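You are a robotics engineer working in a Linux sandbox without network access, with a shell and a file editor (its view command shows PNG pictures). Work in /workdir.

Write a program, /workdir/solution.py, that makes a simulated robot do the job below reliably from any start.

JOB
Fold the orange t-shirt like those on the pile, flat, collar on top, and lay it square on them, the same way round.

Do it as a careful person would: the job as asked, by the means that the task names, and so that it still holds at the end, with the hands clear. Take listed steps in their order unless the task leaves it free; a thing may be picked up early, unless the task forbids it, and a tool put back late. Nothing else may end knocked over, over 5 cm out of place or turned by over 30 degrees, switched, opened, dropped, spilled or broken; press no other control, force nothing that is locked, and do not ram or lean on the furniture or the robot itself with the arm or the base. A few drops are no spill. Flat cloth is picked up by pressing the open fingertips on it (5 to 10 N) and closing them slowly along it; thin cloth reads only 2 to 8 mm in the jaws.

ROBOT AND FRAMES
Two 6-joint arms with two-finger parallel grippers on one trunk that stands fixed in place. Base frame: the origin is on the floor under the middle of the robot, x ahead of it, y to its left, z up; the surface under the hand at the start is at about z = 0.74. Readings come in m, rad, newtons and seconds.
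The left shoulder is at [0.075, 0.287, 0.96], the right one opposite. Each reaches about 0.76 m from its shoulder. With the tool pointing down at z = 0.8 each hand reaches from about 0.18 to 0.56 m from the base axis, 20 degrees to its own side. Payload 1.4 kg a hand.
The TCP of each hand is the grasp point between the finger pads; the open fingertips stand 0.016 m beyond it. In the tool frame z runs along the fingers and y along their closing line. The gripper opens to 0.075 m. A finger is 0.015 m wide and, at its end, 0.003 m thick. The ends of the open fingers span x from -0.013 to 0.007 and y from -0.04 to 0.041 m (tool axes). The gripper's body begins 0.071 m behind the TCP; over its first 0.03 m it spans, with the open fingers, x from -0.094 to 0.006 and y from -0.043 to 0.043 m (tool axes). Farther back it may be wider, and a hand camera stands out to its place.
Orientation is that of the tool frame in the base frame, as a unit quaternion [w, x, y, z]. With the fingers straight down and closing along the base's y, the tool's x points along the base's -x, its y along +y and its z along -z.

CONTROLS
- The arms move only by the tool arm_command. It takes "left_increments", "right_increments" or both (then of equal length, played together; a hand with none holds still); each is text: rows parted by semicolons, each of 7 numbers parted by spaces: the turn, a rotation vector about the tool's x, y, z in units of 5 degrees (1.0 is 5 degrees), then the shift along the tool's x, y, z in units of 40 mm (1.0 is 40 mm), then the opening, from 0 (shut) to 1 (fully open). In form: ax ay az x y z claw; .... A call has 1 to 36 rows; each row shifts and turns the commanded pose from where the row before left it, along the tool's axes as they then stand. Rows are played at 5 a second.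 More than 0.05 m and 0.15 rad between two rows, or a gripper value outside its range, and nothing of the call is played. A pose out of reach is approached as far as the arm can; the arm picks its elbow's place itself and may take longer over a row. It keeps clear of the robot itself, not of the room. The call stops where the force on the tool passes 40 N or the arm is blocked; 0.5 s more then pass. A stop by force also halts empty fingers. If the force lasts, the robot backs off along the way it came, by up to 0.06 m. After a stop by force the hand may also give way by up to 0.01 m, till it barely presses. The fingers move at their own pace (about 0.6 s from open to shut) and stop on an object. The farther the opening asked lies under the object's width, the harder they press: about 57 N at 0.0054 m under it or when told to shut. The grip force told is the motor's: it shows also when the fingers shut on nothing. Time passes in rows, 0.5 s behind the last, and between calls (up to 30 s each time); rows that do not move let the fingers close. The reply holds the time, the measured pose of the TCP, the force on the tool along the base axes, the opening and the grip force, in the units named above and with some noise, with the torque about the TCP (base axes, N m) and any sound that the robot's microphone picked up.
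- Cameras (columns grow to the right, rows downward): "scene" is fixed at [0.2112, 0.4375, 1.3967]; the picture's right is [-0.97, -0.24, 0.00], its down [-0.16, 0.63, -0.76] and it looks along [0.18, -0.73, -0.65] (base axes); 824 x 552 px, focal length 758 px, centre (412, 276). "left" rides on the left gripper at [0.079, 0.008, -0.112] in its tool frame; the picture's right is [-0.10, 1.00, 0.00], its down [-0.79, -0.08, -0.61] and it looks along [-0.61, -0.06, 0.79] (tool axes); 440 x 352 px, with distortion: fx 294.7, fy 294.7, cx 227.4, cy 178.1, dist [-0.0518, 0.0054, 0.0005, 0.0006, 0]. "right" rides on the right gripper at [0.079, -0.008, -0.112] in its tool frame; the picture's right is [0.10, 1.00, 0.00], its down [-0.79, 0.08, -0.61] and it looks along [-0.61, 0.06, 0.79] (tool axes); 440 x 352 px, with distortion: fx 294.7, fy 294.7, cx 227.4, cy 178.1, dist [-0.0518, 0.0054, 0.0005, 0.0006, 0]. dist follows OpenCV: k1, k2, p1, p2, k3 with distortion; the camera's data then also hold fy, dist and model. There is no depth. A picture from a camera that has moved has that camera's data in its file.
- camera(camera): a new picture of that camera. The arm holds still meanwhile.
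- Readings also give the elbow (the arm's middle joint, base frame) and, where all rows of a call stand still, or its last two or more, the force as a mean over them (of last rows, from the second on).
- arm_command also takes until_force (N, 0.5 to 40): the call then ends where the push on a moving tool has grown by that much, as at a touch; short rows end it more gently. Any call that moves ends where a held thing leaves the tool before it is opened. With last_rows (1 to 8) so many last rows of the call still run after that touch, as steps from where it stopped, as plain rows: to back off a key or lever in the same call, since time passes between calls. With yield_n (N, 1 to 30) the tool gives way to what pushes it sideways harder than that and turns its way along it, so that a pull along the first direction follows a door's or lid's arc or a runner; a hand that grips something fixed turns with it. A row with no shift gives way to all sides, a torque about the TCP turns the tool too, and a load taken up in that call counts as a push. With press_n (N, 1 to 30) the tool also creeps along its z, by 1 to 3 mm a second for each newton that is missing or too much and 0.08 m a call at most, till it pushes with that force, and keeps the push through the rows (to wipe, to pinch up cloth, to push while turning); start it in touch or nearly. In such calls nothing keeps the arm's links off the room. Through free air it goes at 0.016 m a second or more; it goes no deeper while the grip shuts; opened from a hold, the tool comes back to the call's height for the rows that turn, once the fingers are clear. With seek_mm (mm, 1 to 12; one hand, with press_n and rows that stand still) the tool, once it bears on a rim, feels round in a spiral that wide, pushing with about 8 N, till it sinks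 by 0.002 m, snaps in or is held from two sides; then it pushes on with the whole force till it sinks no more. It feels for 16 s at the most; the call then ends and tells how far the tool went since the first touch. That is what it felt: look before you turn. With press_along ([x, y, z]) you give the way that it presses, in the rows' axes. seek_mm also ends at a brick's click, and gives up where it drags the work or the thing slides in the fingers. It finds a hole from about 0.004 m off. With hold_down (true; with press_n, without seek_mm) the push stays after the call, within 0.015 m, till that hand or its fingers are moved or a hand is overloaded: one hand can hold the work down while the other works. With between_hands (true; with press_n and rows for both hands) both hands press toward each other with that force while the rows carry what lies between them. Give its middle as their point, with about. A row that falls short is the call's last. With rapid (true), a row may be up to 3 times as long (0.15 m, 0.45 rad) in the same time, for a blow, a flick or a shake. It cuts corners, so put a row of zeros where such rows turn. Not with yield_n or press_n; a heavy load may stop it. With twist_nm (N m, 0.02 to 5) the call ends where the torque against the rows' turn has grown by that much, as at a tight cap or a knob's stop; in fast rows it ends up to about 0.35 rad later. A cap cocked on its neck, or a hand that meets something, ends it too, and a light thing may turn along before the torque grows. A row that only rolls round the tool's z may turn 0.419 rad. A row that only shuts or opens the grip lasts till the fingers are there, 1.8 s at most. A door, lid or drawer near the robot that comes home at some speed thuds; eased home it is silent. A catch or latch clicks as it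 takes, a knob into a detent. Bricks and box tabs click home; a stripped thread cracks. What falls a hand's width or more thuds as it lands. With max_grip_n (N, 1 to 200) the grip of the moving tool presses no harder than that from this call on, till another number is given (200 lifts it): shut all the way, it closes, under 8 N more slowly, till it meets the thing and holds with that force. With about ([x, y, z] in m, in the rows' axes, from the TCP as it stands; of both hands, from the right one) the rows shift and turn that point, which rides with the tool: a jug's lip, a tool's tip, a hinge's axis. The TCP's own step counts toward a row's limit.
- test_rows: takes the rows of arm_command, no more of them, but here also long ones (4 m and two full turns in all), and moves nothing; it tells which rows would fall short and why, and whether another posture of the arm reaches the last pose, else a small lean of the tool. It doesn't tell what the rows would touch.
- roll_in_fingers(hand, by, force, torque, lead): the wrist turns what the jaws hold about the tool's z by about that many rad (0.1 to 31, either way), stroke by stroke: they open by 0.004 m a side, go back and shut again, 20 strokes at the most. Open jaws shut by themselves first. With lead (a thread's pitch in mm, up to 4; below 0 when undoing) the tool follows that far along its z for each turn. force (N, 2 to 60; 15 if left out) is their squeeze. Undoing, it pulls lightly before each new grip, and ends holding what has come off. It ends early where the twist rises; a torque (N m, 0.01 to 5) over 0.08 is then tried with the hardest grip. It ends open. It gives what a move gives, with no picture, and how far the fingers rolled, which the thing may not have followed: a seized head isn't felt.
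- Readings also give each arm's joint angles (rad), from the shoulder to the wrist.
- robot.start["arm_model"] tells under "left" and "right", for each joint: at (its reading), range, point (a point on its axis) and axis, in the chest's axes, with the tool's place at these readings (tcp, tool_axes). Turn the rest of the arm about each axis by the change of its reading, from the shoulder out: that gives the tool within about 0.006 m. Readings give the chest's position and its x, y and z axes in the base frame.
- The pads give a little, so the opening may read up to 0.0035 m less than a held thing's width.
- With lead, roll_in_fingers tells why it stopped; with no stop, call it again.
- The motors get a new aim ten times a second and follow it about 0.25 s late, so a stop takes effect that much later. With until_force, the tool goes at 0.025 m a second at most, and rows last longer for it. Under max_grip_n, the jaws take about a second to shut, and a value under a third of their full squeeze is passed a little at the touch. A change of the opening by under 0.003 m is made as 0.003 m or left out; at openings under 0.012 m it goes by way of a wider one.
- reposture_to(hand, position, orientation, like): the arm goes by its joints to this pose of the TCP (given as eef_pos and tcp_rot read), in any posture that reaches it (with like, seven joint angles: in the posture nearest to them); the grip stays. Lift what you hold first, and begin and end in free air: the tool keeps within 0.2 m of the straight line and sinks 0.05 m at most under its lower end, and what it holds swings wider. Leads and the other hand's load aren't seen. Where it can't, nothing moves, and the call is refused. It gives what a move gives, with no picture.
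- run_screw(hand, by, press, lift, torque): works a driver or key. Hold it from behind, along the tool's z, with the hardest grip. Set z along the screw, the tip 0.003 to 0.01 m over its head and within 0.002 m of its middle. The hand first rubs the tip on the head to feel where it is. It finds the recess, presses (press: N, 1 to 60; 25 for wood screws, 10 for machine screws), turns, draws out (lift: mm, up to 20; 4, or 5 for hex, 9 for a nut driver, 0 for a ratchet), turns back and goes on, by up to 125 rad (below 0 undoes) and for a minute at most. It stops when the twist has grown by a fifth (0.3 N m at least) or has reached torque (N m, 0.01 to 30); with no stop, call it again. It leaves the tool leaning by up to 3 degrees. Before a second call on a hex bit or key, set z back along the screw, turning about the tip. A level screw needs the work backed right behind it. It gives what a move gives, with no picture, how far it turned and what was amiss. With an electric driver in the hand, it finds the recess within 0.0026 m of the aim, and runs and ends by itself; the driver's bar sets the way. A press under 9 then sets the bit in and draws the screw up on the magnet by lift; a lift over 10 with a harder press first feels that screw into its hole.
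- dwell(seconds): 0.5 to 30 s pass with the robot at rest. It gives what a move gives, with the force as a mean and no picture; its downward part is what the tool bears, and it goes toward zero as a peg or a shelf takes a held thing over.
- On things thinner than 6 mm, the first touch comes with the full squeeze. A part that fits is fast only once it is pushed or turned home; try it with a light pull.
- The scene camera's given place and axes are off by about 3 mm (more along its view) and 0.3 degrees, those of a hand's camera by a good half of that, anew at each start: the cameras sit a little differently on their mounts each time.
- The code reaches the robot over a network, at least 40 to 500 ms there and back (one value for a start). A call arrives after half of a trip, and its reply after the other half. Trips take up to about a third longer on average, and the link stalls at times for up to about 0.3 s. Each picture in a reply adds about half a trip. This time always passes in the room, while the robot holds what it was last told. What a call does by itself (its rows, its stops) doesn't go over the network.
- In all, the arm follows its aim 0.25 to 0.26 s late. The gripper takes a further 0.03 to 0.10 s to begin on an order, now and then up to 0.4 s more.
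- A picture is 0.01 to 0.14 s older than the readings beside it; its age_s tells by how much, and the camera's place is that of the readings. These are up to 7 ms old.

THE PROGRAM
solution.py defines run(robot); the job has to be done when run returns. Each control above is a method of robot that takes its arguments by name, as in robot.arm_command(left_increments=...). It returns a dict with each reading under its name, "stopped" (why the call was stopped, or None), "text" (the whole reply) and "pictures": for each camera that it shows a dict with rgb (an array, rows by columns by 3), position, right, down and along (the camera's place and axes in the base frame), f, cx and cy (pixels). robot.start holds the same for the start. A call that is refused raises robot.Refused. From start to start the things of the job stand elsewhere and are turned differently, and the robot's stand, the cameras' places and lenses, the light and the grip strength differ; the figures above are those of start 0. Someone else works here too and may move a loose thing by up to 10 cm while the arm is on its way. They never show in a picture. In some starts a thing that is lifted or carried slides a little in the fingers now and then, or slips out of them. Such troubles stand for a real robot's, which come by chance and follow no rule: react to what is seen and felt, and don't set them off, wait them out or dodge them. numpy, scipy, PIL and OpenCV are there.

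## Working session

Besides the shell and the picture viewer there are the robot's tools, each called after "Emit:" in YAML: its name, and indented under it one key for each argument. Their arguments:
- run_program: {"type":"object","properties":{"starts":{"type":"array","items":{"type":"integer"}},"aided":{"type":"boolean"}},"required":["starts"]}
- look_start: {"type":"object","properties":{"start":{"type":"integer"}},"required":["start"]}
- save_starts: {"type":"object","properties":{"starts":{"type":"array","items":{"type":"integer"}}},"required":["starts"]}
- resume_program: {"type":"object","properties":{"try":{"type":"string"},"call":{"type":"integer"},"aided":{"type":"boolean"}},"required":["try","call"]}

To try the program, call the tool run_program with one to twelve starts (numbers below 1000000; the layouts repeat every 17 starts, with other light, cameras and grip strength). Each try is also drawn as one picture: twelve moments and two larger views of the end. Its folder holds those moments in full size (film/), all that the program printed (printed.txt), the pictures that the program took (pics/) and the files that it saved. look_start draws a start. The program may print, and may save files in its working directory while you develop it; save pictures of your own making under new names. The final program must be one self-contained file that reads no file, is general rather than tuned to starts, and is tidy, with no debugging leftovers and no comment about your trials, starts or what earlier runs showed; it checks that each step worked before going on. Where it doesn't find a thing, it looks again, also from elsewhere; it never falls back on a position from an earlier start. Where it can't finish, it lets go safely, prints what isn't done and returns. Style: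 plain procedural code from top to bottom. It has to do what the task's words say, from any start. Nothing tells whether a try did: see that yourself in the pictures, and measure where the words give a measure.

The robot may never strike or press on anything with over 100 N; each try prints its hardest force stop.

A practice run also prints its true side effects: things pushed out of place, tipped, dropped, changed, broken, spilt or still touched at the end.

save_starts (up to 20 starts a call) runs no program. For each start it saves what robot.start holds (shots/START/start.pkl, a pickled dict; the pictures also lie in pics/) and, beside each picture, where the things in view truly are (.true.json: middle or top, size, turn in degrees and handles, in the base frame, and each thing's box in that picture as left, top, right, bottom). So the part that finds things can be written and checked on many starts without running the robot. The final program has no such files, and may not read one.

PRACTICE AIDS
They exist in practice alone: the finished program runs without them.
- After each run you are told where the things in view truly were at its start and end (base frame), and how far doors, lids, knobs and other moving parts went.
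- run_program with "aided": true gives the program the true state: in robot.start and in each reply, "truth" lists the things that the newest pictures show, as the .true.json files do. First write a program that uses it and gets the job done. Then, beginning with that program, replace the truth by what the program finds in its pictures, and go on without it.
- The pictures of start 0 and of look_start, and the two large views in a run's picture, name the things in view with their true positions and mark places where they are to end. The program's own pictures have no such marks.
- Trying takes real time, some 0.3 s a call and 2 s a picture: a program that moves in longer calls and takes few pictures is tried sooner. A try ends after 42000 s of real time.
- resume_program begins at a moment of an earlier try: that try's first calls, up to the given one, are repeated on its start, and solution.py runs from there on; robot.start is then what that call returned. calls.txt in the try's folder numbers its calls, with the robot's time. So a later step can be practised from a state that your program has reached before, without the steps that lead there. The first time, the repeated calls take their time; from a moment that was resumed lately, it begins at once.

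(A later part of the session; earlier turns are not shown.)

```bash
cd /workdir; ls | tail -30; ls dev dev/src; wc -l dev/src/*.py; cat dev/mk.sh
```

```text
dev
pics
runs
shots
solution.py
start0
dev:
camerr.py
crop.py
e1.py
e2.py
e3.py
ed.py
env.py
fake.py
fin.py
fins.py
gm_left.npy
gm_right.npy
kin.py
lb.py
lg.sh
lib.py
lib0.py
lib1.py
lib2.py
log.pkl
mk.sh
mont.py
old
ov.py
src
state.pkl
t.py
t10.py
t11.py
t12.py
t13.py
t14.py
t15.py
t16.py
t17.py
t18.py
t19.py
t2.py
t20.py
t21.py
t22.py
t23.py
t24.py
t25.py
t26.py
t27.py
t3.py
t4.py
t5.py
t6.py
t7.py
t8.py
t9.py
vis0.py

dev/src:
a_arm.py
b_see.py
c_cloth.py
d_job.py
dbg.py
x50.py
x51.py
x52.py
x53.py
x60.py
x61.py
  325 dev/src/a_arm.py
  299 dev/src/b_see.py
  113 dev/src/c_cloth.py
  335 dev/src/d_job.py
   71 dev/src/dbg.py
   35 dev/src/x50.py
   36 dev/src/x51.py
   36 dev/src/x52.py
   27 dev/src/x53.py
   28 dev/src/x60.py
   38 dev/src/x61.py
 1343 total
#!/bin/sh
# mk.sh [experiment|-] [run call] : dev build; the state is that at the call's end (commands) with what was known before the next call
cd /workdir/dev/src; cat a_arm.py b_see.py c_cloth.py d_job.py dbg.py > /workdir/solution.py
if [ -n "$1" ] && [ "$1" != - ]; then cat "$1" >> /workdir/solution.py; fi
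if [ -n "$2" ]; then python3 - "$2" "$3" >> /workdir/solution.py <<'P'
import sys,pickle,base64
S=pickle.load(open(f'/workdir/runs/{sys.argv[1]}/state.pkl','rb')); n=int(sys.argv[2])
a,b=S[n]; s={**(b or S['end']),**{k:a[k] for k in ('command','local','push')}}
print(f"RESUME=({n},{base64.b64encode(pickle.dumps(s))!r})")
P
fi
```

```bash
cd /workdir/dev; cat src/a_arm.py
```

```text
from contextlib import suppress

import cv2
import numpy as np
from scipy.linalg import block_diag
from scipy.spatial.transform import Rotation

HANDS = ("left", "right")
SIDE = {"left": 1, "right": -1}
OTHER = {"left": "right", "right": "left"}
TABLE = 0.74
PILE_TOP = TABLE + 0.041
OPEN = 0.075
UP = np.array([0.0, 0.0, 1.0])

state = {}


class Trouble(Exception):
    """A step has failed; the text tells what is not done."""


# ---------------------------------------------------------------- geometry

def turn(vector):
    return Rotation.from_rotvec(vector).as_matrix()


def heading(degrees):
    return np.array([np.cos(np.radians(degrees)), np.sin(np.radians(degrees)), 0.0])


def bearing(vector):
    return np.degrees(np.arctan2(vector[1], vector[0]))


def wrapped(angle):
    return (angle + np.pi) % (2 * np.pi) - np.pi


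def unit(vector):
    return vector / (np.linalg.norm(vector, axis=-1, keepdims=True) + 1e-12)


def tool(yaw, tilt=0.0, toward=None):
    """Fingers down and closing across the heading yaw; their tips lean by tilt toward a heading."""
    axis = heading((yaw if toward is None else toward) - 90)
    return turn(np.radians(tilt) * axis) @ turn(np.radians(yaw) * UP) @ np.diag([-1.0, 1.0, -1.0])


def placed(outline, frame):
    """An outline's points on the table for a frame (x, y, yaw in rad, scale)."""
    c, s = np.cos(frame[2]), np.sin(frame[2])
    return frame[:2] + frame[3] * np.asarray(outline) @ np.array([[c, s], [-s, c]])


def within(points, frame):
    """Points on the table as along and across a frame."""
    return placed(np.asarray(points)[..., :2] - frame[:2], np.array([0, 0, -frame[2], 1]))


def blend(a, b, share):
    return a @ turn(share * Rotation.from_matrix(a.T @ b).as_rotvec())


# ---------------------------------------------------------------- the arms' build

UPPER_ARM, FOREARM, FOREARM_BEND = 0.264, 0.2523, 0.2409
WRIST, HAND_LENGTH, HAND_OFFSET = 0.074, 0.1664, 0.0439
# Balls that stand for the hand: x, y, z (tool axes), radius, and the way that they follow the opening.
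HAND_BALLS = np.array([[x, s * y, z, radius, s * follows] for s in (-1, 1) for x, y, z, radius, follows in (
    (0.003, 0.002, 0.011, 0.01, 0.5), (-0.002, 0.018, -0.02, 0.012, 0.5), (-0.062, 0.023, -0.057, 0.008, 0.5),
    (-0.004, 0.051, -0.053, 0.014, 0), (-0.085, 0.051, -0.068, 0.012, 0))]
    + [[-0.05, 0, -0.11, 0.028, 0], [-0.046, 0, -0.17, 0.036, 0], [0.089, 0, -0.125, 0.012, 0], [0.028, 0, -0.115, 0.013, 0]])
FINGERTIPS = [0, 5]
SAG = np.array([0, 0.01, 0, 0.025, 0, 0])
STAND_FRONT, STAND_TOP = 0.163, 0.864
WALL_RANGE = 0.56, 0.69


def shoulder(hand):
    return np.array([0.06, 0.3 * SIDE[hand], 0.96])


def joints(hand, position, axes):
    """Joint angles for tool poses, and how far the elbow has to stretch."""
    x, y, z = axes[..., 0], axes[..., 1], axes[..., 2]
    wrist = position - HAND_LENGTH * z - HAND_OFFSET * x - shoulder(hand)
    swing = np.arctan2(wrist[..., 1], wrist[..., 0])
    c, s = np.cos(swing), np.sin(swing)
    pitch = np.arctan2(-z[..., 2], z[..., 0] * c + z[..., 1] * s)
    yaw = np.arcsin(np.clip(z[..., 1] * c - z[..., 0] * s, -1, 1))
    back = np.stack([np.sin(pitch) * c, np.sin(pitch) * s, np.cos(pitch)], -1)
    roll = np.arctan2((y * back).sum(-1), -(x * back).sum(-1))
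    out = np.hypot(wrist[..., 0], wrist[..., 1]) - 0.02 - WRIST * np.cos(pitch)
    high = wrist[..., 2] + WRIST * np.sin(pitch)
    stretch = np.hypot(out, high)
    span, rise = np.clip(stretch, 0.05, UPPER_ARM + FOREARM - 1e-6), np.arctan2(high, out)
    upper = rise + np.arccos(np.clip((UPPER_ARM ** 2 + span ** 2 - FOREARM ** 2) / (2 * UPPER_ARM * span), -1, 1))
    fore = rise - np.arccos(np.clip((FOREARM ** 2 + span ** 2 - UPPER_ARM ** 2) / (2 * FOREARM * span), -1, 1))
    fore = fore - FOREARM_BEND
    return np.stack([swing, np.pi / 2 - upper, upper - fore, pitch + fore, yaw, roll], -1), stretch


def links_of(hand, angles):
    """The places of shoulder, elbow and wrist, the way the wrist points, and the normal of the arm's plane."""
    swing, lift, elbow, pitch = (angles[..., k, None] for k in range(4))
    out = np.cos(swing) * [1, 0, 0] + np.sin(swing) * [0, 1, 0]
    upper = np.pi / 2 - lift
    fore = upper - elbow
    ways = [np.cos(a) * out + np.sin(a) * UP for a in (upper, fore + FOREARM_BEND, fore - pitch)]
    root = shoulder(hand) + 0.02 * out
    bend = root + UPPER_ARM * ways[0]
    return root, bend, bend + FOREARM * ways[1], ways[2], np.cross(UP, out)


def tool_pose(hand, angles):
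    """Tool poses for joint angles."""
    _, _, wrist, way, across = links_of(hand, angles)
    yaw, roll = angles[..., 4, None], angles[..., 5, None]
    back = np.cross(way, across)
    z = np.cos(yaw) * way + np.sin(yaw) * across
    x = -np.cos(roll) * back + np.sin(roll) * np.cross(back, z)
    return wrist + WRIST * way + HAND_LENGTH * z + HAND_OFFSET * x, np.stack([x, np.cross(z, x), z], -1)


def balls_of(hand, position, axes, gap):
    """Centres and radii of balls that fill the hand and the arm, for true poses, as the controller sees them."""
    angles = joints(hand, position - state["local"][hand], axes)[0] - state["offsets"][hand]
    position, axes = tool_pose(hand, angles)
    local = HAND_BALLS[:, :3] + np.multiply.outer(gap, HAND_BALLS[:, 4:] * [0, 1, 0])
    root, bend, wrist, way, across = links_of(hand, angles)
    arm = [(wrist, 0.03), (wrist + WRIST * way + 0.063 * np.cross(way, across), 0.036), (bend, 0.07)]
    arm += [(bend + f * (wrist - bend), 0.045) for f in (0.25, 0.5, 0.75)]
    arm += [(bend + f * (root - bend), 0.045) for f in (0.25, 0.5)]
    centres = np.concatenate([position[..., None, :] + np.einsum("...ij,...kj->...ki", axes, local),
                              np.stack([centre for centre, _ in arm], -2)], -2)
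    return centres, np.r_[HAND_BALLS[:, 3], [radius for _, radius in arm]]


def overlaps(a, b):
    """By how many metres each pair from two sets of balls is closer than it should be."""
    apart = np.linalg.norm(a[0][..., :, None, :] - b[0][..., None, :, :], axis=-1)
    return (0.018 + a[1][:, None] + b[1] - apart).reshape(*apart.shape[:-2], -1)


def shifted(hand, position, axes, offsets):
    """The pose that results when the joints stand off by these angles."""
    angles = joints(hand, position, axes)[0]
    (p0, r0), (p1, r1) = tool_pose(hand, angles), tool_pose(hand, angles + offsets)
    return position + p1 - p0, r1 @ np.swapaxes(r0, -1, -2) @ axes


def strains(hand, position, axes, gap):
    """By how many metres true poses overstep the arm's reach, its joints' ends, the stand, table, pile and wall."""
    angles, stretch = joints(hand, position - state["local"][hand], axes)
    angles = angles - state["offsets"][hand]
    centres, radii = balls = balls_of(hand, position, axes, gap)
    front, top = centres[..., 0] - STAND_FRONT - 0.004, centres[..., 2] - STAND_TOP - 0.009
    stand = np.where((front > 0) & (top > 0), np.hypot(front, top), np.maximum(front, top))
    table = np.delete(TABLE - 0.004 + radii - centres[..., 2], FINGERTIPS, -1)
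    if "pile" in state:
        beyond = np.abs(within(centres[..., :len(HAND_BALLS), :], state["pile"]["frame"])) - state["pile"]["outline"][2]
        beyond = np.concatenate([beyond, centres[..., :len(HAND_BALLS), 2:] - PILE_TOP], -1)
        clear = np.linalg.norm(np.maximum(beyond, 0), axis=-1) + np.minimum(beyond.max(-1), 0)
        wall = np.clip(state["pile"]["frame"][1] + 0.19, *WALL_RANGE)
        table = np.concatenate([table, HAND_BALLS[:, 3] - 0.004 - clear, centres[..., 1] + radii - wall], -1)
    reach = np.stack([0.19 - stretch, stretch - 0.508, 0.2 * (-1.2 - angles[..., 1])], -1)
    return np.concatenate([reach, 0.2 * (np.abs(angles[..., 3:]) - [1.5, 1.45, 2.0]), radii - stand, table], -1), balls


def tcp_for(tip, axes, gap=0.0):
    """The TCP that puts the middle between the fingertips over tip, their lowest corner at its height."""
    lever = axes @ np.array([-0.003, 0, 0.016])
    lever[..., 2] -= 0.01 * np.abs(axes[..., 2, 0]) + (gap / 2 + 0.002) * np.abs(axes[..., 2, 1])
    return tip - lever


def tip_of(pose):
    return pose[0] - tcp_for(np.zeros(3), pose[1], pose[2])


def plan(goals, weights=None, smooth=1.0):
    """Poses for each hand's list of (tip, axes, gap) goals, turned no more than reach and room call for.

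    A hand's weights tell how much a turn about the vertical, the tool's x and the tool's y is shunned.
    """
    hands, count = list(goals), max(len(path) for path in goals.values())
    tips, wanted, gaps = ({hand: np.array([path[min(k, len(path) - 1)][part] for k in range(count)])
                           for hand, path in goals.items()} for part in range(3))
    size = 3 * len(hands)

    def poses_of(turns):
        poses = {}
        for k, hand in enumerate(hands):
            yaw, lean, tilt = (turn((turns[..., 3 * k + i, None] * axis).reshape(-1, 3)).reshape(*turns.shape[:-1], 3, 3)
                               for i, axis in enumerate((UP, [1, 0, 0], [0, 1, 0])))
            axes = yaw @ wanted[hand] @ lean @ tilt
            poses[hand] = tcp_for(tips[hand], axes, gaps[hand]), axes, gaps[hand]
        return poses

    def faults_of(turns):
        faults, balls = zip(*[strains(hand, *pose) for hand, pose in poses_of(turns).items()])
        return np.concatenate(faults + ((overlaps(*balls),) if len(balls) == 2 else ()), -1)

    prior = np.kron(np.eye(count), np.diag(np.ravel([(weights or {}).get(hand, (1, 1, 1)) for hand in hands]) ** 2))
    steps = np.kron(np.diff(np.eye(count), axis=0), np.eye(size))
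    prior = prior + smooth ** 2 * steps.T @ steps
    turns = np.zeros((count, size))
    for round_ in range(45):
        faults = faults_of(turns + 1e-4 * np.eye(size + 1, size, -1)[:, None])
        softness = 0.0012 + 0.01 * 0.85 ** round_
        costs = 0.15 * np.logaddexp(0, faults / softness)
        slopes = (costs[1:] - costs[0]) / 1e-4
        normal = prior + block_diag(*np.einsum("ink,jnk->nij", slopes, slopes))
        step = -np.linalg.solve(normal, prior @ turns.ravel() + np.einsum("ink,nk->ni", slopes, costs[0]).ravel())
        turns += 0.6 * step.reshape(count, size) / max(1, np.abs(step).max() / 0.25)
    worst = faults_of(turns).max(-1)
    if worst.max() > 0.004:
        raise Trouble("out of reach: " + ", ".join(f"{hand} hand at {tips[hand][worst.argmax()].round(2)}" for hand in hands))
    return {hand: list(zip(*poses)) for hand, poses in poses_of(turns).items()}


def pose_near(hand, tip, axes, gap=0.0):
    return plan({hand: [(tip, axes, gap)]})[hand][0]


# ---------------------------------------------------------------- moving

def read_pose(hand):
    w, x, y, z = state["reply"][hand + "_tcp_rot"]
    return np.array(state["reply"][hand + "_eef_pos"]), Rotation.from_quat([x, y, z, w]).as_matrix()


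def gap_of(hand):
    return state["reply"][hand + "_finger_gap"]


def true_pose(hand):
    position, axes = shifted(hand, *read_pose(hand), state["offsets"][hand])
    return position + state["local"][hand], axes, gap_of(hand)


def to_command(hand, pose):
    position, axes = shifted(hand, pose[0] - state["local"][hand], pose[1], -state["offsets"][hand])
    return position + state["push"][hand], axes, pose[2]


def aim_of(hand):
    """The true pose that the hand was last sent to."""
    position, axes, gap = state["command"][hand]
    position, axes = shifted(hand, position - state["push"][hand], axes, state["offsets"][hand])
    return position + state["local"][hand], axes, gap


def rows_between(a, b, step):
    angle = Rotation.from_matrix(a[1].T @ b[1]).magnitude()
    return max(1, int(np.ceil(max(np.linalg.norm(b[0] - a[0]) / step, angle / 0.145) - 0.02)))


def move(paths, step=0.04):
    """Lead the hands through their lists of true poses (TCP, axes, gap), in step with each other."""
    length = max(len(path) for path in paths.values())
    poses = {hand: [state["command"][hand]] for hand in paths}
    for k in range(length):
        goals = {hand: to_command(hand, path[min(k, len(path) - 1)]) for hand, path in paths.items()}
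        count = max(rows_between(poses[hand][-1], goals[hand], step) for hand in paths)
        for hand, b in goals.items():
            a = poses[hand][-1]
            poses[hand] += [(a[0] + (b[0] - a[0]) * f, blend(a[1], b[1], f), a[2] + (b[2] - a[2]) * f)
                            for f in np.arange(1, count + 1) / count]
    for first in range(0, len(next(iter(poses.values()))) - 1, 36):
        rows = {}
        for hand in paths:
            part = poses[hand][first:first + 37]
            rows[hand + "_increments"] = ";".join(row_text(a, b) for a, b in zip(part, part[1:]))
            state["command"][hand] = part[-1]
        reply = state["reply"] = state["robot"].arm_command(**rows)
        short = max(np.linalg.norm(read_pose(hand)[0] - state["command"][hand][0]) for hand in paths)
        if reply["stopped"] or ("out of reach" in reply["text"] and short > 0.02):
            for hand in paths:
                state["command"][hand] = (*read_pose(hand), state["command"][hand][2])
            raise Trouble(f"the arm fell short of its way ({reply['stopped'] or 'out of reach'})")


def row_text(a, b):
    angles = np.degrees(Rotation.from_matrix(a[1].T @ b[1]).as_rotvec()) / 5
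    shift = a[1].T @ (b[0] - a[0]) / 0.04
    return " ".join(f"{value:.5f}" for value in (*angles, *shift, np.clip(b[2] / OPEN, 0, 1)))


def travel(goals):
    """Take empty hands to these poses by evenly turning joints, keeping them off the table."""
    paths = {}
    for hand, goal in goals.items():
        state["local"][hand], state["push"][hand] = np.zeros(3), np.zeros(3)
        start = aim_of(hand)
        a, b = joints(hand, *start[:2])[0], joints(hand, *goal[:2])[0]
        positions, axes = tool_pose(hand, a + (b - a) * np.linspace(0, 1, 121)[1:-1, None])
        lowest = min(start[0][2], goal[0][2], 0.9)
        paths[hand] = [start] + [(np.maximum(p, [-1, -1, lowest]), r, goal[2]) for p, r in zip(positions, axes)] + [goal]
    keep = [0]
    for k in range(1, 120):
        if any(rows_between(path[keep[-1]], path[k + 1], 0.045) > 1 for path in paths.values()):
            keep.append(k)
    move({hand: [path[k] for k in keep[1:] + [120]] for hand, path in paths.items()}, 0.048)


def parked(hand):
    return np.array([0.3, 0.45 * SIDE[hand], 0.95]), tool(20 * SIDE[hand], 15), OPEN


def park(hands=HANDS):
    away = [hand for hand in hands if np.linalg.norm(aim_of(hand)[0] - parked(hand)[0]) > 0.03]
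    if away:
        travel({hand: parked(hand) for hand in away})


def begin(robot):
    state.update(robot=robot, reply=robot.start, offsets={}, local={}, push={}, command={}, repeats=0)
    for hand in HANDS:
        state["offsets"][hand] = SAG.copy()
        state["local"][hand], state["push"][hand] = np.zeros(3), np.zeros(3)
        state["command"][hand] = (*read_pose(hand), min(gap_of(hand), OPEN))
```

```bash
cd /workdir/dev; cat src/d_job.py
```

```text
# ---------------------------------------------------------------- finding the shirt and the pile

WORK = np.array([0.45, -0.03])
HEM_RANGE = 0.168, 0.225


def survey(scene):
    """Find the flat shirt from high and low with both hands' cameras, and set the arms' readings right by it."""
    views = []
    for hand in HANDS:
        park([OTHER[hand]])
        views.append(look_at(hand, WORK))
        travel({hand: (np.array([0.27, 0.07 * SIDE[hand], 0.96]), tool(0), OPEN)})
        views.append(take_view(hand))
    park()
    frame, _ = search(votes_for(views, orange, CLOTH), SHIRT, np.arange(-180, 180, 4))
    frame, offsets, misses = calibrate(views + [scene], frame)
    note("survey", frame, [round(share_on([miss]), 2) for miss in misses])  #D
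    if min(share_on([miss]) for miss in misses[:-1]) < 0.5:
        raise Trouble("the orange t-shirt is not found lying flat")
    state["offsets"] = offsets
    return {"form": "flat", "frame": frame, "outline": SHIRT}


def find_pile(first=(0.43, 0.4)):
    """The frame and the outline of the pile's top shirt, which has its print toward the fold."""
    for target in np.array([first, (0.33, 0.48), (0.52, 0.32), (0.45, 0.1)]):
        view = look_at("left", target)
        frame, area = search_form(votes_for([view], blue, PILE_TOP), "folded", np.arange(-90, 90, 4))
        if area > 0.02:
            break
    else:
        raise Trouble("the pile is not found")
    if np.linalg.norm(frame[:2] - target) > 0.025:
        target, view = frame[:2], look_at("left", frame[:2])
    fits = [fit_form([view], "folded", frame + [0, 0, quarters * np.pi / 2, 0], blue, 0.021) for quarters in range(4)]
    spot = np.mgrid[-0.07:-0.035:0.005, -0.015:0.016:0.005].reshape(2, -1).T
    mask = blue(view["rgb"])

    def print_share(fit):
        where, shown = pixels_of(view, np.c_[placed(spot, fit["frame"]), np.full(len(spot), PILE_TOP)])
        return np.mean(shown & ~mask[where])

    pile = max(fits, key=print_share)
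    pile["frame"][2] = wrapped(pile["frame"][2])
    note("pile", pile["frame"], np.array([print_share(fit) for fit in fits]))  #D
    if pile["match"] < 0.5 or print_share(pile) < 0.4:
        raise Trouble("the way round of the pile's shirts is not seen")
    return pile | {"seen at": target}


def see_unfolded(frame):
    """Tell how far the shirt, last seen at frame, has been folded, and where it lies."""
    views = look_with_both(WORK)
    votes = votes_for(views, orange, CLOTH)
    found = {form: search_form(votes, form, np.degrees(frame[2]) + np.arange(-24, 25, 3)) for form in FORMS}
    note("forms", np.array([area for _, area in found.values()]))  #D
    form = max(found, key=lambda name: found[name][1])
    shirt = fit_form(views, form, np.r_[found[form][0][:3], frame[3]])
    if shirt["match"] < 0.45:
        raise Trouble("the shirt is out of shape")
    if form == "folded":
        shirt["frame"][2] += np.pi
    return shirt


def see_folded(target, yaw, pile):
    """Find the folded shirt, turned by about yaw, on the table or on the pile."""
    for _ in range(3):
        view = look_at("left", target)
        frame, area = search_form(votes_for([view], orange, TABLE + 0.03), "folded", np.degrees(yaw) + np.arange(-39, 40, 3))
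        if area > 0.02 and np.linalg.norm(frame[:2] - target) < 0.1:
            on_pile = np.linalg.norm(frame[:2] - pile["frame"][:2]) < 0.12
            return fit_form([view], "folded", frame, orange, (PILE_TOP - TABLE) * on_pile) | {"on pile": on_pile}
        target = frame[:2] if area > 0.005 else WORK + [0, 0.15]
    raise Trouble("the folded shirt is not found")


# ---------------------------------------------------------------- folding

def fold_side(shirt, side, goal, half_width):
    """Take a side by hem corner and cuff, draw the shirt to the goal frame, and lay that side over."""
    far, near = HANDS[::side]
    frame, yaw = shirt["frame"], np.degrees(goal[2])
    held = {near: (0.014, 0.158), far: (0.376, 0.256)}
    grasps = {}
    for hand, (along, across) in held.items():
        wish = placed([along, side * across], frame), np.degrees(frame[2]) - 90 * side
        grasps |= plan_pinches({hand: wish}, 0.045, 4.5 if hand == near else 0.5)

    def arc(hand, share, at=goal, taut=0.0):
        along, across = held[hand]
        radius, angle = across - half_width - 0.0025, np.pi * share
        landing = 0.012 if hand == near else 0.014 + 0.006 * (side < 0)
        height = TABLE + 0.008 + (landing - 0.008) * share + (0.9 if hand == near else 0.8) * radius * np.sin(angle)
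        axes = grasps[hand]["axes"] if hand == far else tool(yaw, 22, yaw + 90 * side)
        return np.r_[placed([along, side * (across - radius * (1 - np.cos(angle) - taut))], at), height], axes, 0.0

    fixed = (20, 20, 20)
    waiting = np.r_[placed([0.33, 0], frame)[0], 0.4 * side, 0.86], tool(0, 25), 0.045
    past_stand = np.maximum(goal_over(grasps[near], 0.04)[0], [0.215, -1, 0]), tool(yaw, -28), 0.045
    ready = poses_for({near: (past_stand[0] + 0.04 * UP, *past_stand[1:])}) | poses_for({far: waiting})
    travel(ready)
    move(plan({near: [past_stand] * 2}))
    settle(near, shirt)
    move({near: hover(grasps[near])})
    pinch({near: grasps[near]}, 0.006)
    aside = poses_for({near: arc(near, 0.08, frame), far: goal_over(grasps[far], 0.026)}, {far: fixed})[near]
    above = poses_for({far: goal_over(grasps[far], 0.07)})[far]
    move({near: [pinch_pose(grasps[near], TABLE + 0.01, 0.0), aside], far: [ready[far]] * 2 + [above] + hover(grasps[far])})
    check_hold([near])
    settle(far, shirt)
    pinch({far: grasps[far]})
    if np.any(goal != frame):
        move(plan({hand: [arc(hand, 0.1, frame)] + [arc(hand, 0.2, frame + f * (goal - frame), 0.08 * f)
                                                    for f in np.linspace(0, 1, 6)] for hand in held}), 0.03)
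        check_hold(HANDS)
        show()  #D
        shares = np.linspace(0.3, 1, 7)
    else:
        shares = np.linspace(0, 1, 9)[1:]
    move(plan({hand: [arc(hand, share) for share in shares] for hand in held}), 0.035)
    for hand in held:
        make_up_lag(hand)
    move(plan({hand: brush_off(*arc(hand, 1)[:2], heading(yaw - 90 * side)) for hand in held}))


def work_frame(frame):
    """Where the flat shirt is drawn to, as far as a pull on its left side can: straight ahead and near."""
    if frame[1] + 0.3 * frame[2] > -0.02:
        return frame
    nearest = placed(SHIRT[[0, -1]], frame)[:, 0].min()
    sideways = -frame[1]
    along = np.clip(max(0.225, nearest - 0.012) - frame[0], -0.6 * max(sideways, 0), 0.2 * max(sideways, 0))
    return np.array([frame[0] + along, 0, 0, frame[3]])


def fold_in_half(shirt):
    """Take the shoulders and roll the upper half low over the lower one, so that the sleeves stay inside.

    The upper half is laid a little to the left, as drawing the shirt on to the pile will shift it back.
    """
    frame, yaw = shirt["frame"], np.degrees(shirt["frame"][2])
    held = {hand: shirt["outline"][corner] - [0.018, 0.032 * SIDE[hand]] for hand, corner in zip(HANDS, (2, -3))}
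    grasps = plan_pinches({hand: (placed(held[hand], frame), yaw + 180 + 45 * SIDE[hand]) for hand in HANDS}, 0.055, 0, (2, 8, 0.5))
    start, end, aside = held["left"][0], 0.06, shirt["outline"][[0, -1], 1].mean() + 0.008
    way = [(start - 0.002, 0.02, 0), (start - 0.015, 0.05, 0.05), (start - 0.05, 0.075, 0.2), (start - 0.1, 0.085, 0.4),
           (start - 0.155, 0.085, 0.6), (start - 0.21, 0.085, 0.8), (start - 0.26, 0.085, 0.9),
           (end + 0.1, 0.075, 1), (end + 0.05, 0.06, 1), (end + 0.015, 0.04, 1), (end, 0.02, 1)]

    def goal(hand, along, height, turned):
        across = held[hand][1] + 0.004 * SIDE[hand] * min(1, 3 * turned) + aside * turned
        axes = tool(yaw - SIDE[hand] * (45 + 90 * turned), 40 - 25 * turned)
        return np.r_[placed([along, across], frame), TABLE + height], axes, 0.0

    travel(poses_for({hand: goal_over(grasps[hand], 0.07) for hand in HANDS}))
    move({hand: hover(grasps[hand], 0.032) for hand in HANDS})
    for hand in HANDS:
        settle(hand, shirt, 0.012)
    pinch(grasps, 0.009, 0.014)
    note("off", "shoulders", gap_of("left"), gap_of("right"))  #D
    move({hand: [pinch_pose(grasps[hand], TABLE, 0.0)] for hand in HANDS})
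    move(plan({hand: [goal(hand, *point) for point in way] for hand in HANDS}), 0.035)
    for hand in HANDS:
        make_up_lag(hand)
    move(plan({hand: brush_off(*goal(hand, *way[-1])[:2], heading(yaw + 180 - 60 * SIDE[hand])) for hand in HANDS}))


# ---------------------------------------------------------------- moving the folded shirt

def slide(way, surface, lengthwise):
    """Press the left hand's open fingertips on the shirt, and lead them through (x, y, turn in rad) points.

    As far as the wrist allows, the fingertips stand side by side across the shirt, clear of its collar.
    """
    way = np.array(way)
    rolls = way[:, 2] - np.radians([bearing(point[:2] - shoulder("left")[:2]) for point in way])
    easiest, slack = -(rolls.max() + rolls.min()) / 2, max(0.0, 1.7 - np.ptp(rolls) / 2)
    yaws = np.degrees(way[:, 2] + easiest + np.clip(wrapped(2 * (lengthwise - easiest)) / 2, -slack, slack))

    def goal(k, height):
        return np.r_[way[k, :2], surface + height], tool(yaws[k]), OPEN

    upright = {"left": (8, 4, 1)}
    travel(poses_for({"left": goal(0, 0.11)}))
    move(plan({"left": [goal(0, 0.06)] * 2}, upright))
    make_up_lag("left")
    move(plan({"left": [goal(0, height) for height in (0.04, 0.02, 0.008, 0.002)]}, upright))
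    move(plan({"left": [goal(k, 0.002) for k in range(1, len(way))]}, upright), 0.025)
    move(plan({"left": [goal(-1, height) for height in (0.05, 0.11)]}, upright))


def slide_strip(frame):
    """Slide the shirt lengthwise by its leading part, till both its hem and its shoulders are within reach."""
    far = np.clip(frame[0], HEM_RANGE[0] + 0.02, HEM_RANGE[1] - 0.011) - frame[0]
    start = placed([0.3 if far > 0 else 0.14, 0], frame)
    shift = (far + 0.008 * np.sign(far)) * heading(np.degrees(frame[2]))[:2]
    slide([np.r_[start + share * shift, 0] for share in (0, 0.5, 1)], TABLE - 0.002, frame[2])


def slide_folded(frame, goal, firmer):
    """Slide and turn the folded shirt on the table; a large turn is made where the table has room for it.

    The lower half lags in a turn, so the hand turns too far and comes back with the upper half.
    """
    angle = wrapped(goal[2] - frame[2])
    beyond = angle + np.clip(angle, -0.16, 0.16)
    points = [np.r_[frame[:2], 0], np.r_[goal[:2], beyond], np.r_[goal[:2], angle + 0.2 * (beyond - angle)]]
    if abs(angle) > np.pi / 4:
        points.insert(1, np.array([0.42, 0.02, beyond]))
    way = [points[0]]
        count = int(max(np.linalg.norm(b[:2] - a[:2]) / 0.025, abs(b[2] - a[2]) / 0.14)) + 1
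        way += list(np.linspace(a, b, count + 1)[1:])
    slide(way, TABLE - 0.003 - firmer, frame[2])


def draw_on_pile(shirt, pile):
    """Pinch the edge that faces the pile, lift it and draw the shirt up on to the pile.

    The pinch lies toward the collar, or the hem's corner would hang down and get tucked under; so the shirt trails
    the hand a little aslant. Upright fingers keep the edge stiff. The hand is highest while the far edge climbs,
    which would else catch on the pile's top shirt and push it along.
    """
    frame, place = shirt["frame"], pile["frame"]
    yaw, repeats = np.degrees(place[2]), min(state["repeats"], 2)
    held = np.array([0.02, shirt["outline"][1, 1] - 0.05 - 0.006 * repeats])
    grasp = plan_pinches({"left": (placed(held, frame), np.degrees(frame[2]) - 90)}, OPEN)["left"]
    start, end = within(grasp["spot"], place), held + [-0.004, 0.028]
    line = end[0] - 0.02 - 0.22 * within(placed([0, -0.1], frame), place)[0]

    def goal(across, height):
        along = np.interp(across, [start[1] + 0.015, start[1] + 0.08, 0, end[1]], [start[0], line, line, end[0]])
        return np.r_[placed([along, across], place), TABLE + height], tool(yaw), 0.0

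    lift = [(start[1] - 0.01, 0.045), (start[1] - 0.01, 0.08)]
    near = [(start[1] + 0.015, 0.115), (-0.14, 0.12), (-0.1, 0.12), (-0.05, 0.12)]
    cross = [(end[1] - short, height) for short, height in (
        (0.1, 0.13), (0.073, 0.145), (0.048, 0.145), (0.033, 0.125), (0.017, 0.095), (0.006, 0.07), (0, 0.052))]
    path = plan({"left": [goal(*point) for point in lift + near + cross]}, {"left": (4, 1, 1)})["left"]
    travel(poses_for({"left": goal_over(grasp, 0.11)}))
    move({"left": hover(grasp, 0.05)})
    tell("start")  #D
    pinch({"left": grasp}, 0.065 * np.sum((grasp["spot"] - shoulder("left")[:2]) ** 2) - 0.004)
    move({"left": [pinch_pose(grasp, TABLE + 0.015, 0.0)] + path[:2] + path[1:2]}, 0.02)
    note("off", "gap", gap_of("left"))  #D
    if gap_of("left") < 0.0057 - 0.001 * repeats:
        move({"left": [path[0], pinch_pose(grasp, TABLE + 0.015, 0.0)] + [pinch_pose(grasp, TABLE + 0.015, 0.05)] * 2}, 0.02)
        raise Trouble("the left hand has not got all layers of the shirt")
    move({"left": path[2:6]}, 0.012)
    move({"left": path[6:9]}, 0.004)
    tell("high")  #D
    move({"left": path[9:]}, 0.005)
    tip, axes, _ = goal(*cross[-1])
    move(plan({"left": [(tip + 0.024 * heading(yaw + 90) + high * UP, axes, 0.052) for high in (0, 0.005, 0.03, 0.08)]}), 0.03)


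# ---------------------------------------------------------------- the job

def offset_from(frame, goal):
    """How far a frame lies off a goal: along it, across it, and in degrees."""
    return np.r_[within(frame, goal), np.degrees(wrapped(frame[2] - goal[2]))]


def attempt(step, *arguments):
    """Do a step; if it fails, let go, so that the next look tells what is left to do."""
    try:
        step(*arguments)
        state["repeats"] = 0
    except Trouble as trouble:
        print(f"Trying again: {trouble}.")
        state["repeats"] += 1
        let_go()


def fold(shirt, half_width):
    for _ in range(9):
        state["shirt"] = shirt  #D
        frame = shirt["frame"]
        if shirt["form"] == "flat":
            attempt(fold_side, shirt, 1, work_frame(frame), half_width)
        elif shirt["form"] == "half":
            attempt(fold_side, shirt, -1, frame, half_width)
        elif not HEM_RANGE[0] < frame[0] < HEM_RANGE[1]:
            attempt(slide_strip, frame)
        else:
            attempt(fold_in_half, shirt)
        shirt = see_unfolded(frame)
        show()  #D
        if shirt["form"] == "folded":
            return shirt
    raise Trouble("the shirt is not folded")


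def beside(pile, table):
    """The frame next to the pile from which the shirt is drawn on to it; table holds the x of its two edges."""
    frame = np.r_[placed([0, -0.28], pile["frame"]), pile["frame"][2:]]
    corners = placed(pile["outline"], frame)[:, 0]
    shift = max(0.0, table[0] - 0.025 - corners.min()) + min(0.0, table[1] - corners.max())
    return np.r_[placed([shift / np.cos(frame[2]), 0], frame), frame[2:]]


def lay_on_pile(shirt, table):
    slides = 0
    for _ in range(10):
        state["shirt"] = shirt  #D
        pile = state["pile"]
        goal = beside(pile, table)
        off = np.abs(offset_from(shirt["frame"], goal))
        note("off", offset_from(shirt["frame"], goal))  #D
        if (off > np.array([0.02, 0.018, 5]) + slides * np.array([0.01, 0.004, 7])).any():
            attempt(slide_folded, shirt["frame"], goal, 0.002 * min(slides, 2))
            shirt, slides = see_folded(goal[:2], goal[2], pile), slides + 1
            continue
        state["pile"] = find_pile(pile["seen at"])
        if np.linalg.norm(state["pile"]["frame"][:2] - pile["frame"][:2]) < 0.012:
            attempt(draw_on_pile, shirt, pile)
            shirt = see_folded(goal[:2] if state["repeats"] else pile["seen at"], goal[2], pile)
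            if shirt["on pile"]:
                note("off", "pile", offset_from(shirt["frame"], pile["frame"]), shirt["outline"][2] * 2); tell("end")  #D
                return
    raise Trouble("the shirt does not lie square on the pile")


def job():
    shirt = survey(make_view("scene", state["robot"].start["pictures"]["scene"]))
    reach = placed(SHIRT, shirt["frame"])[:, 0]
    table = reach.min() - 0.035, reach.max() + 0.02
    state["pile"] = find_pile()
    half_width = np.clip(state["pile"]["outline"][1, 1] + 0.002, 0.1, 0.11)
    park()
    state.update(half_width=half_width, table=table)  #D
    lay_on_pile(fold(shirt, half_width), table)
    park()
```

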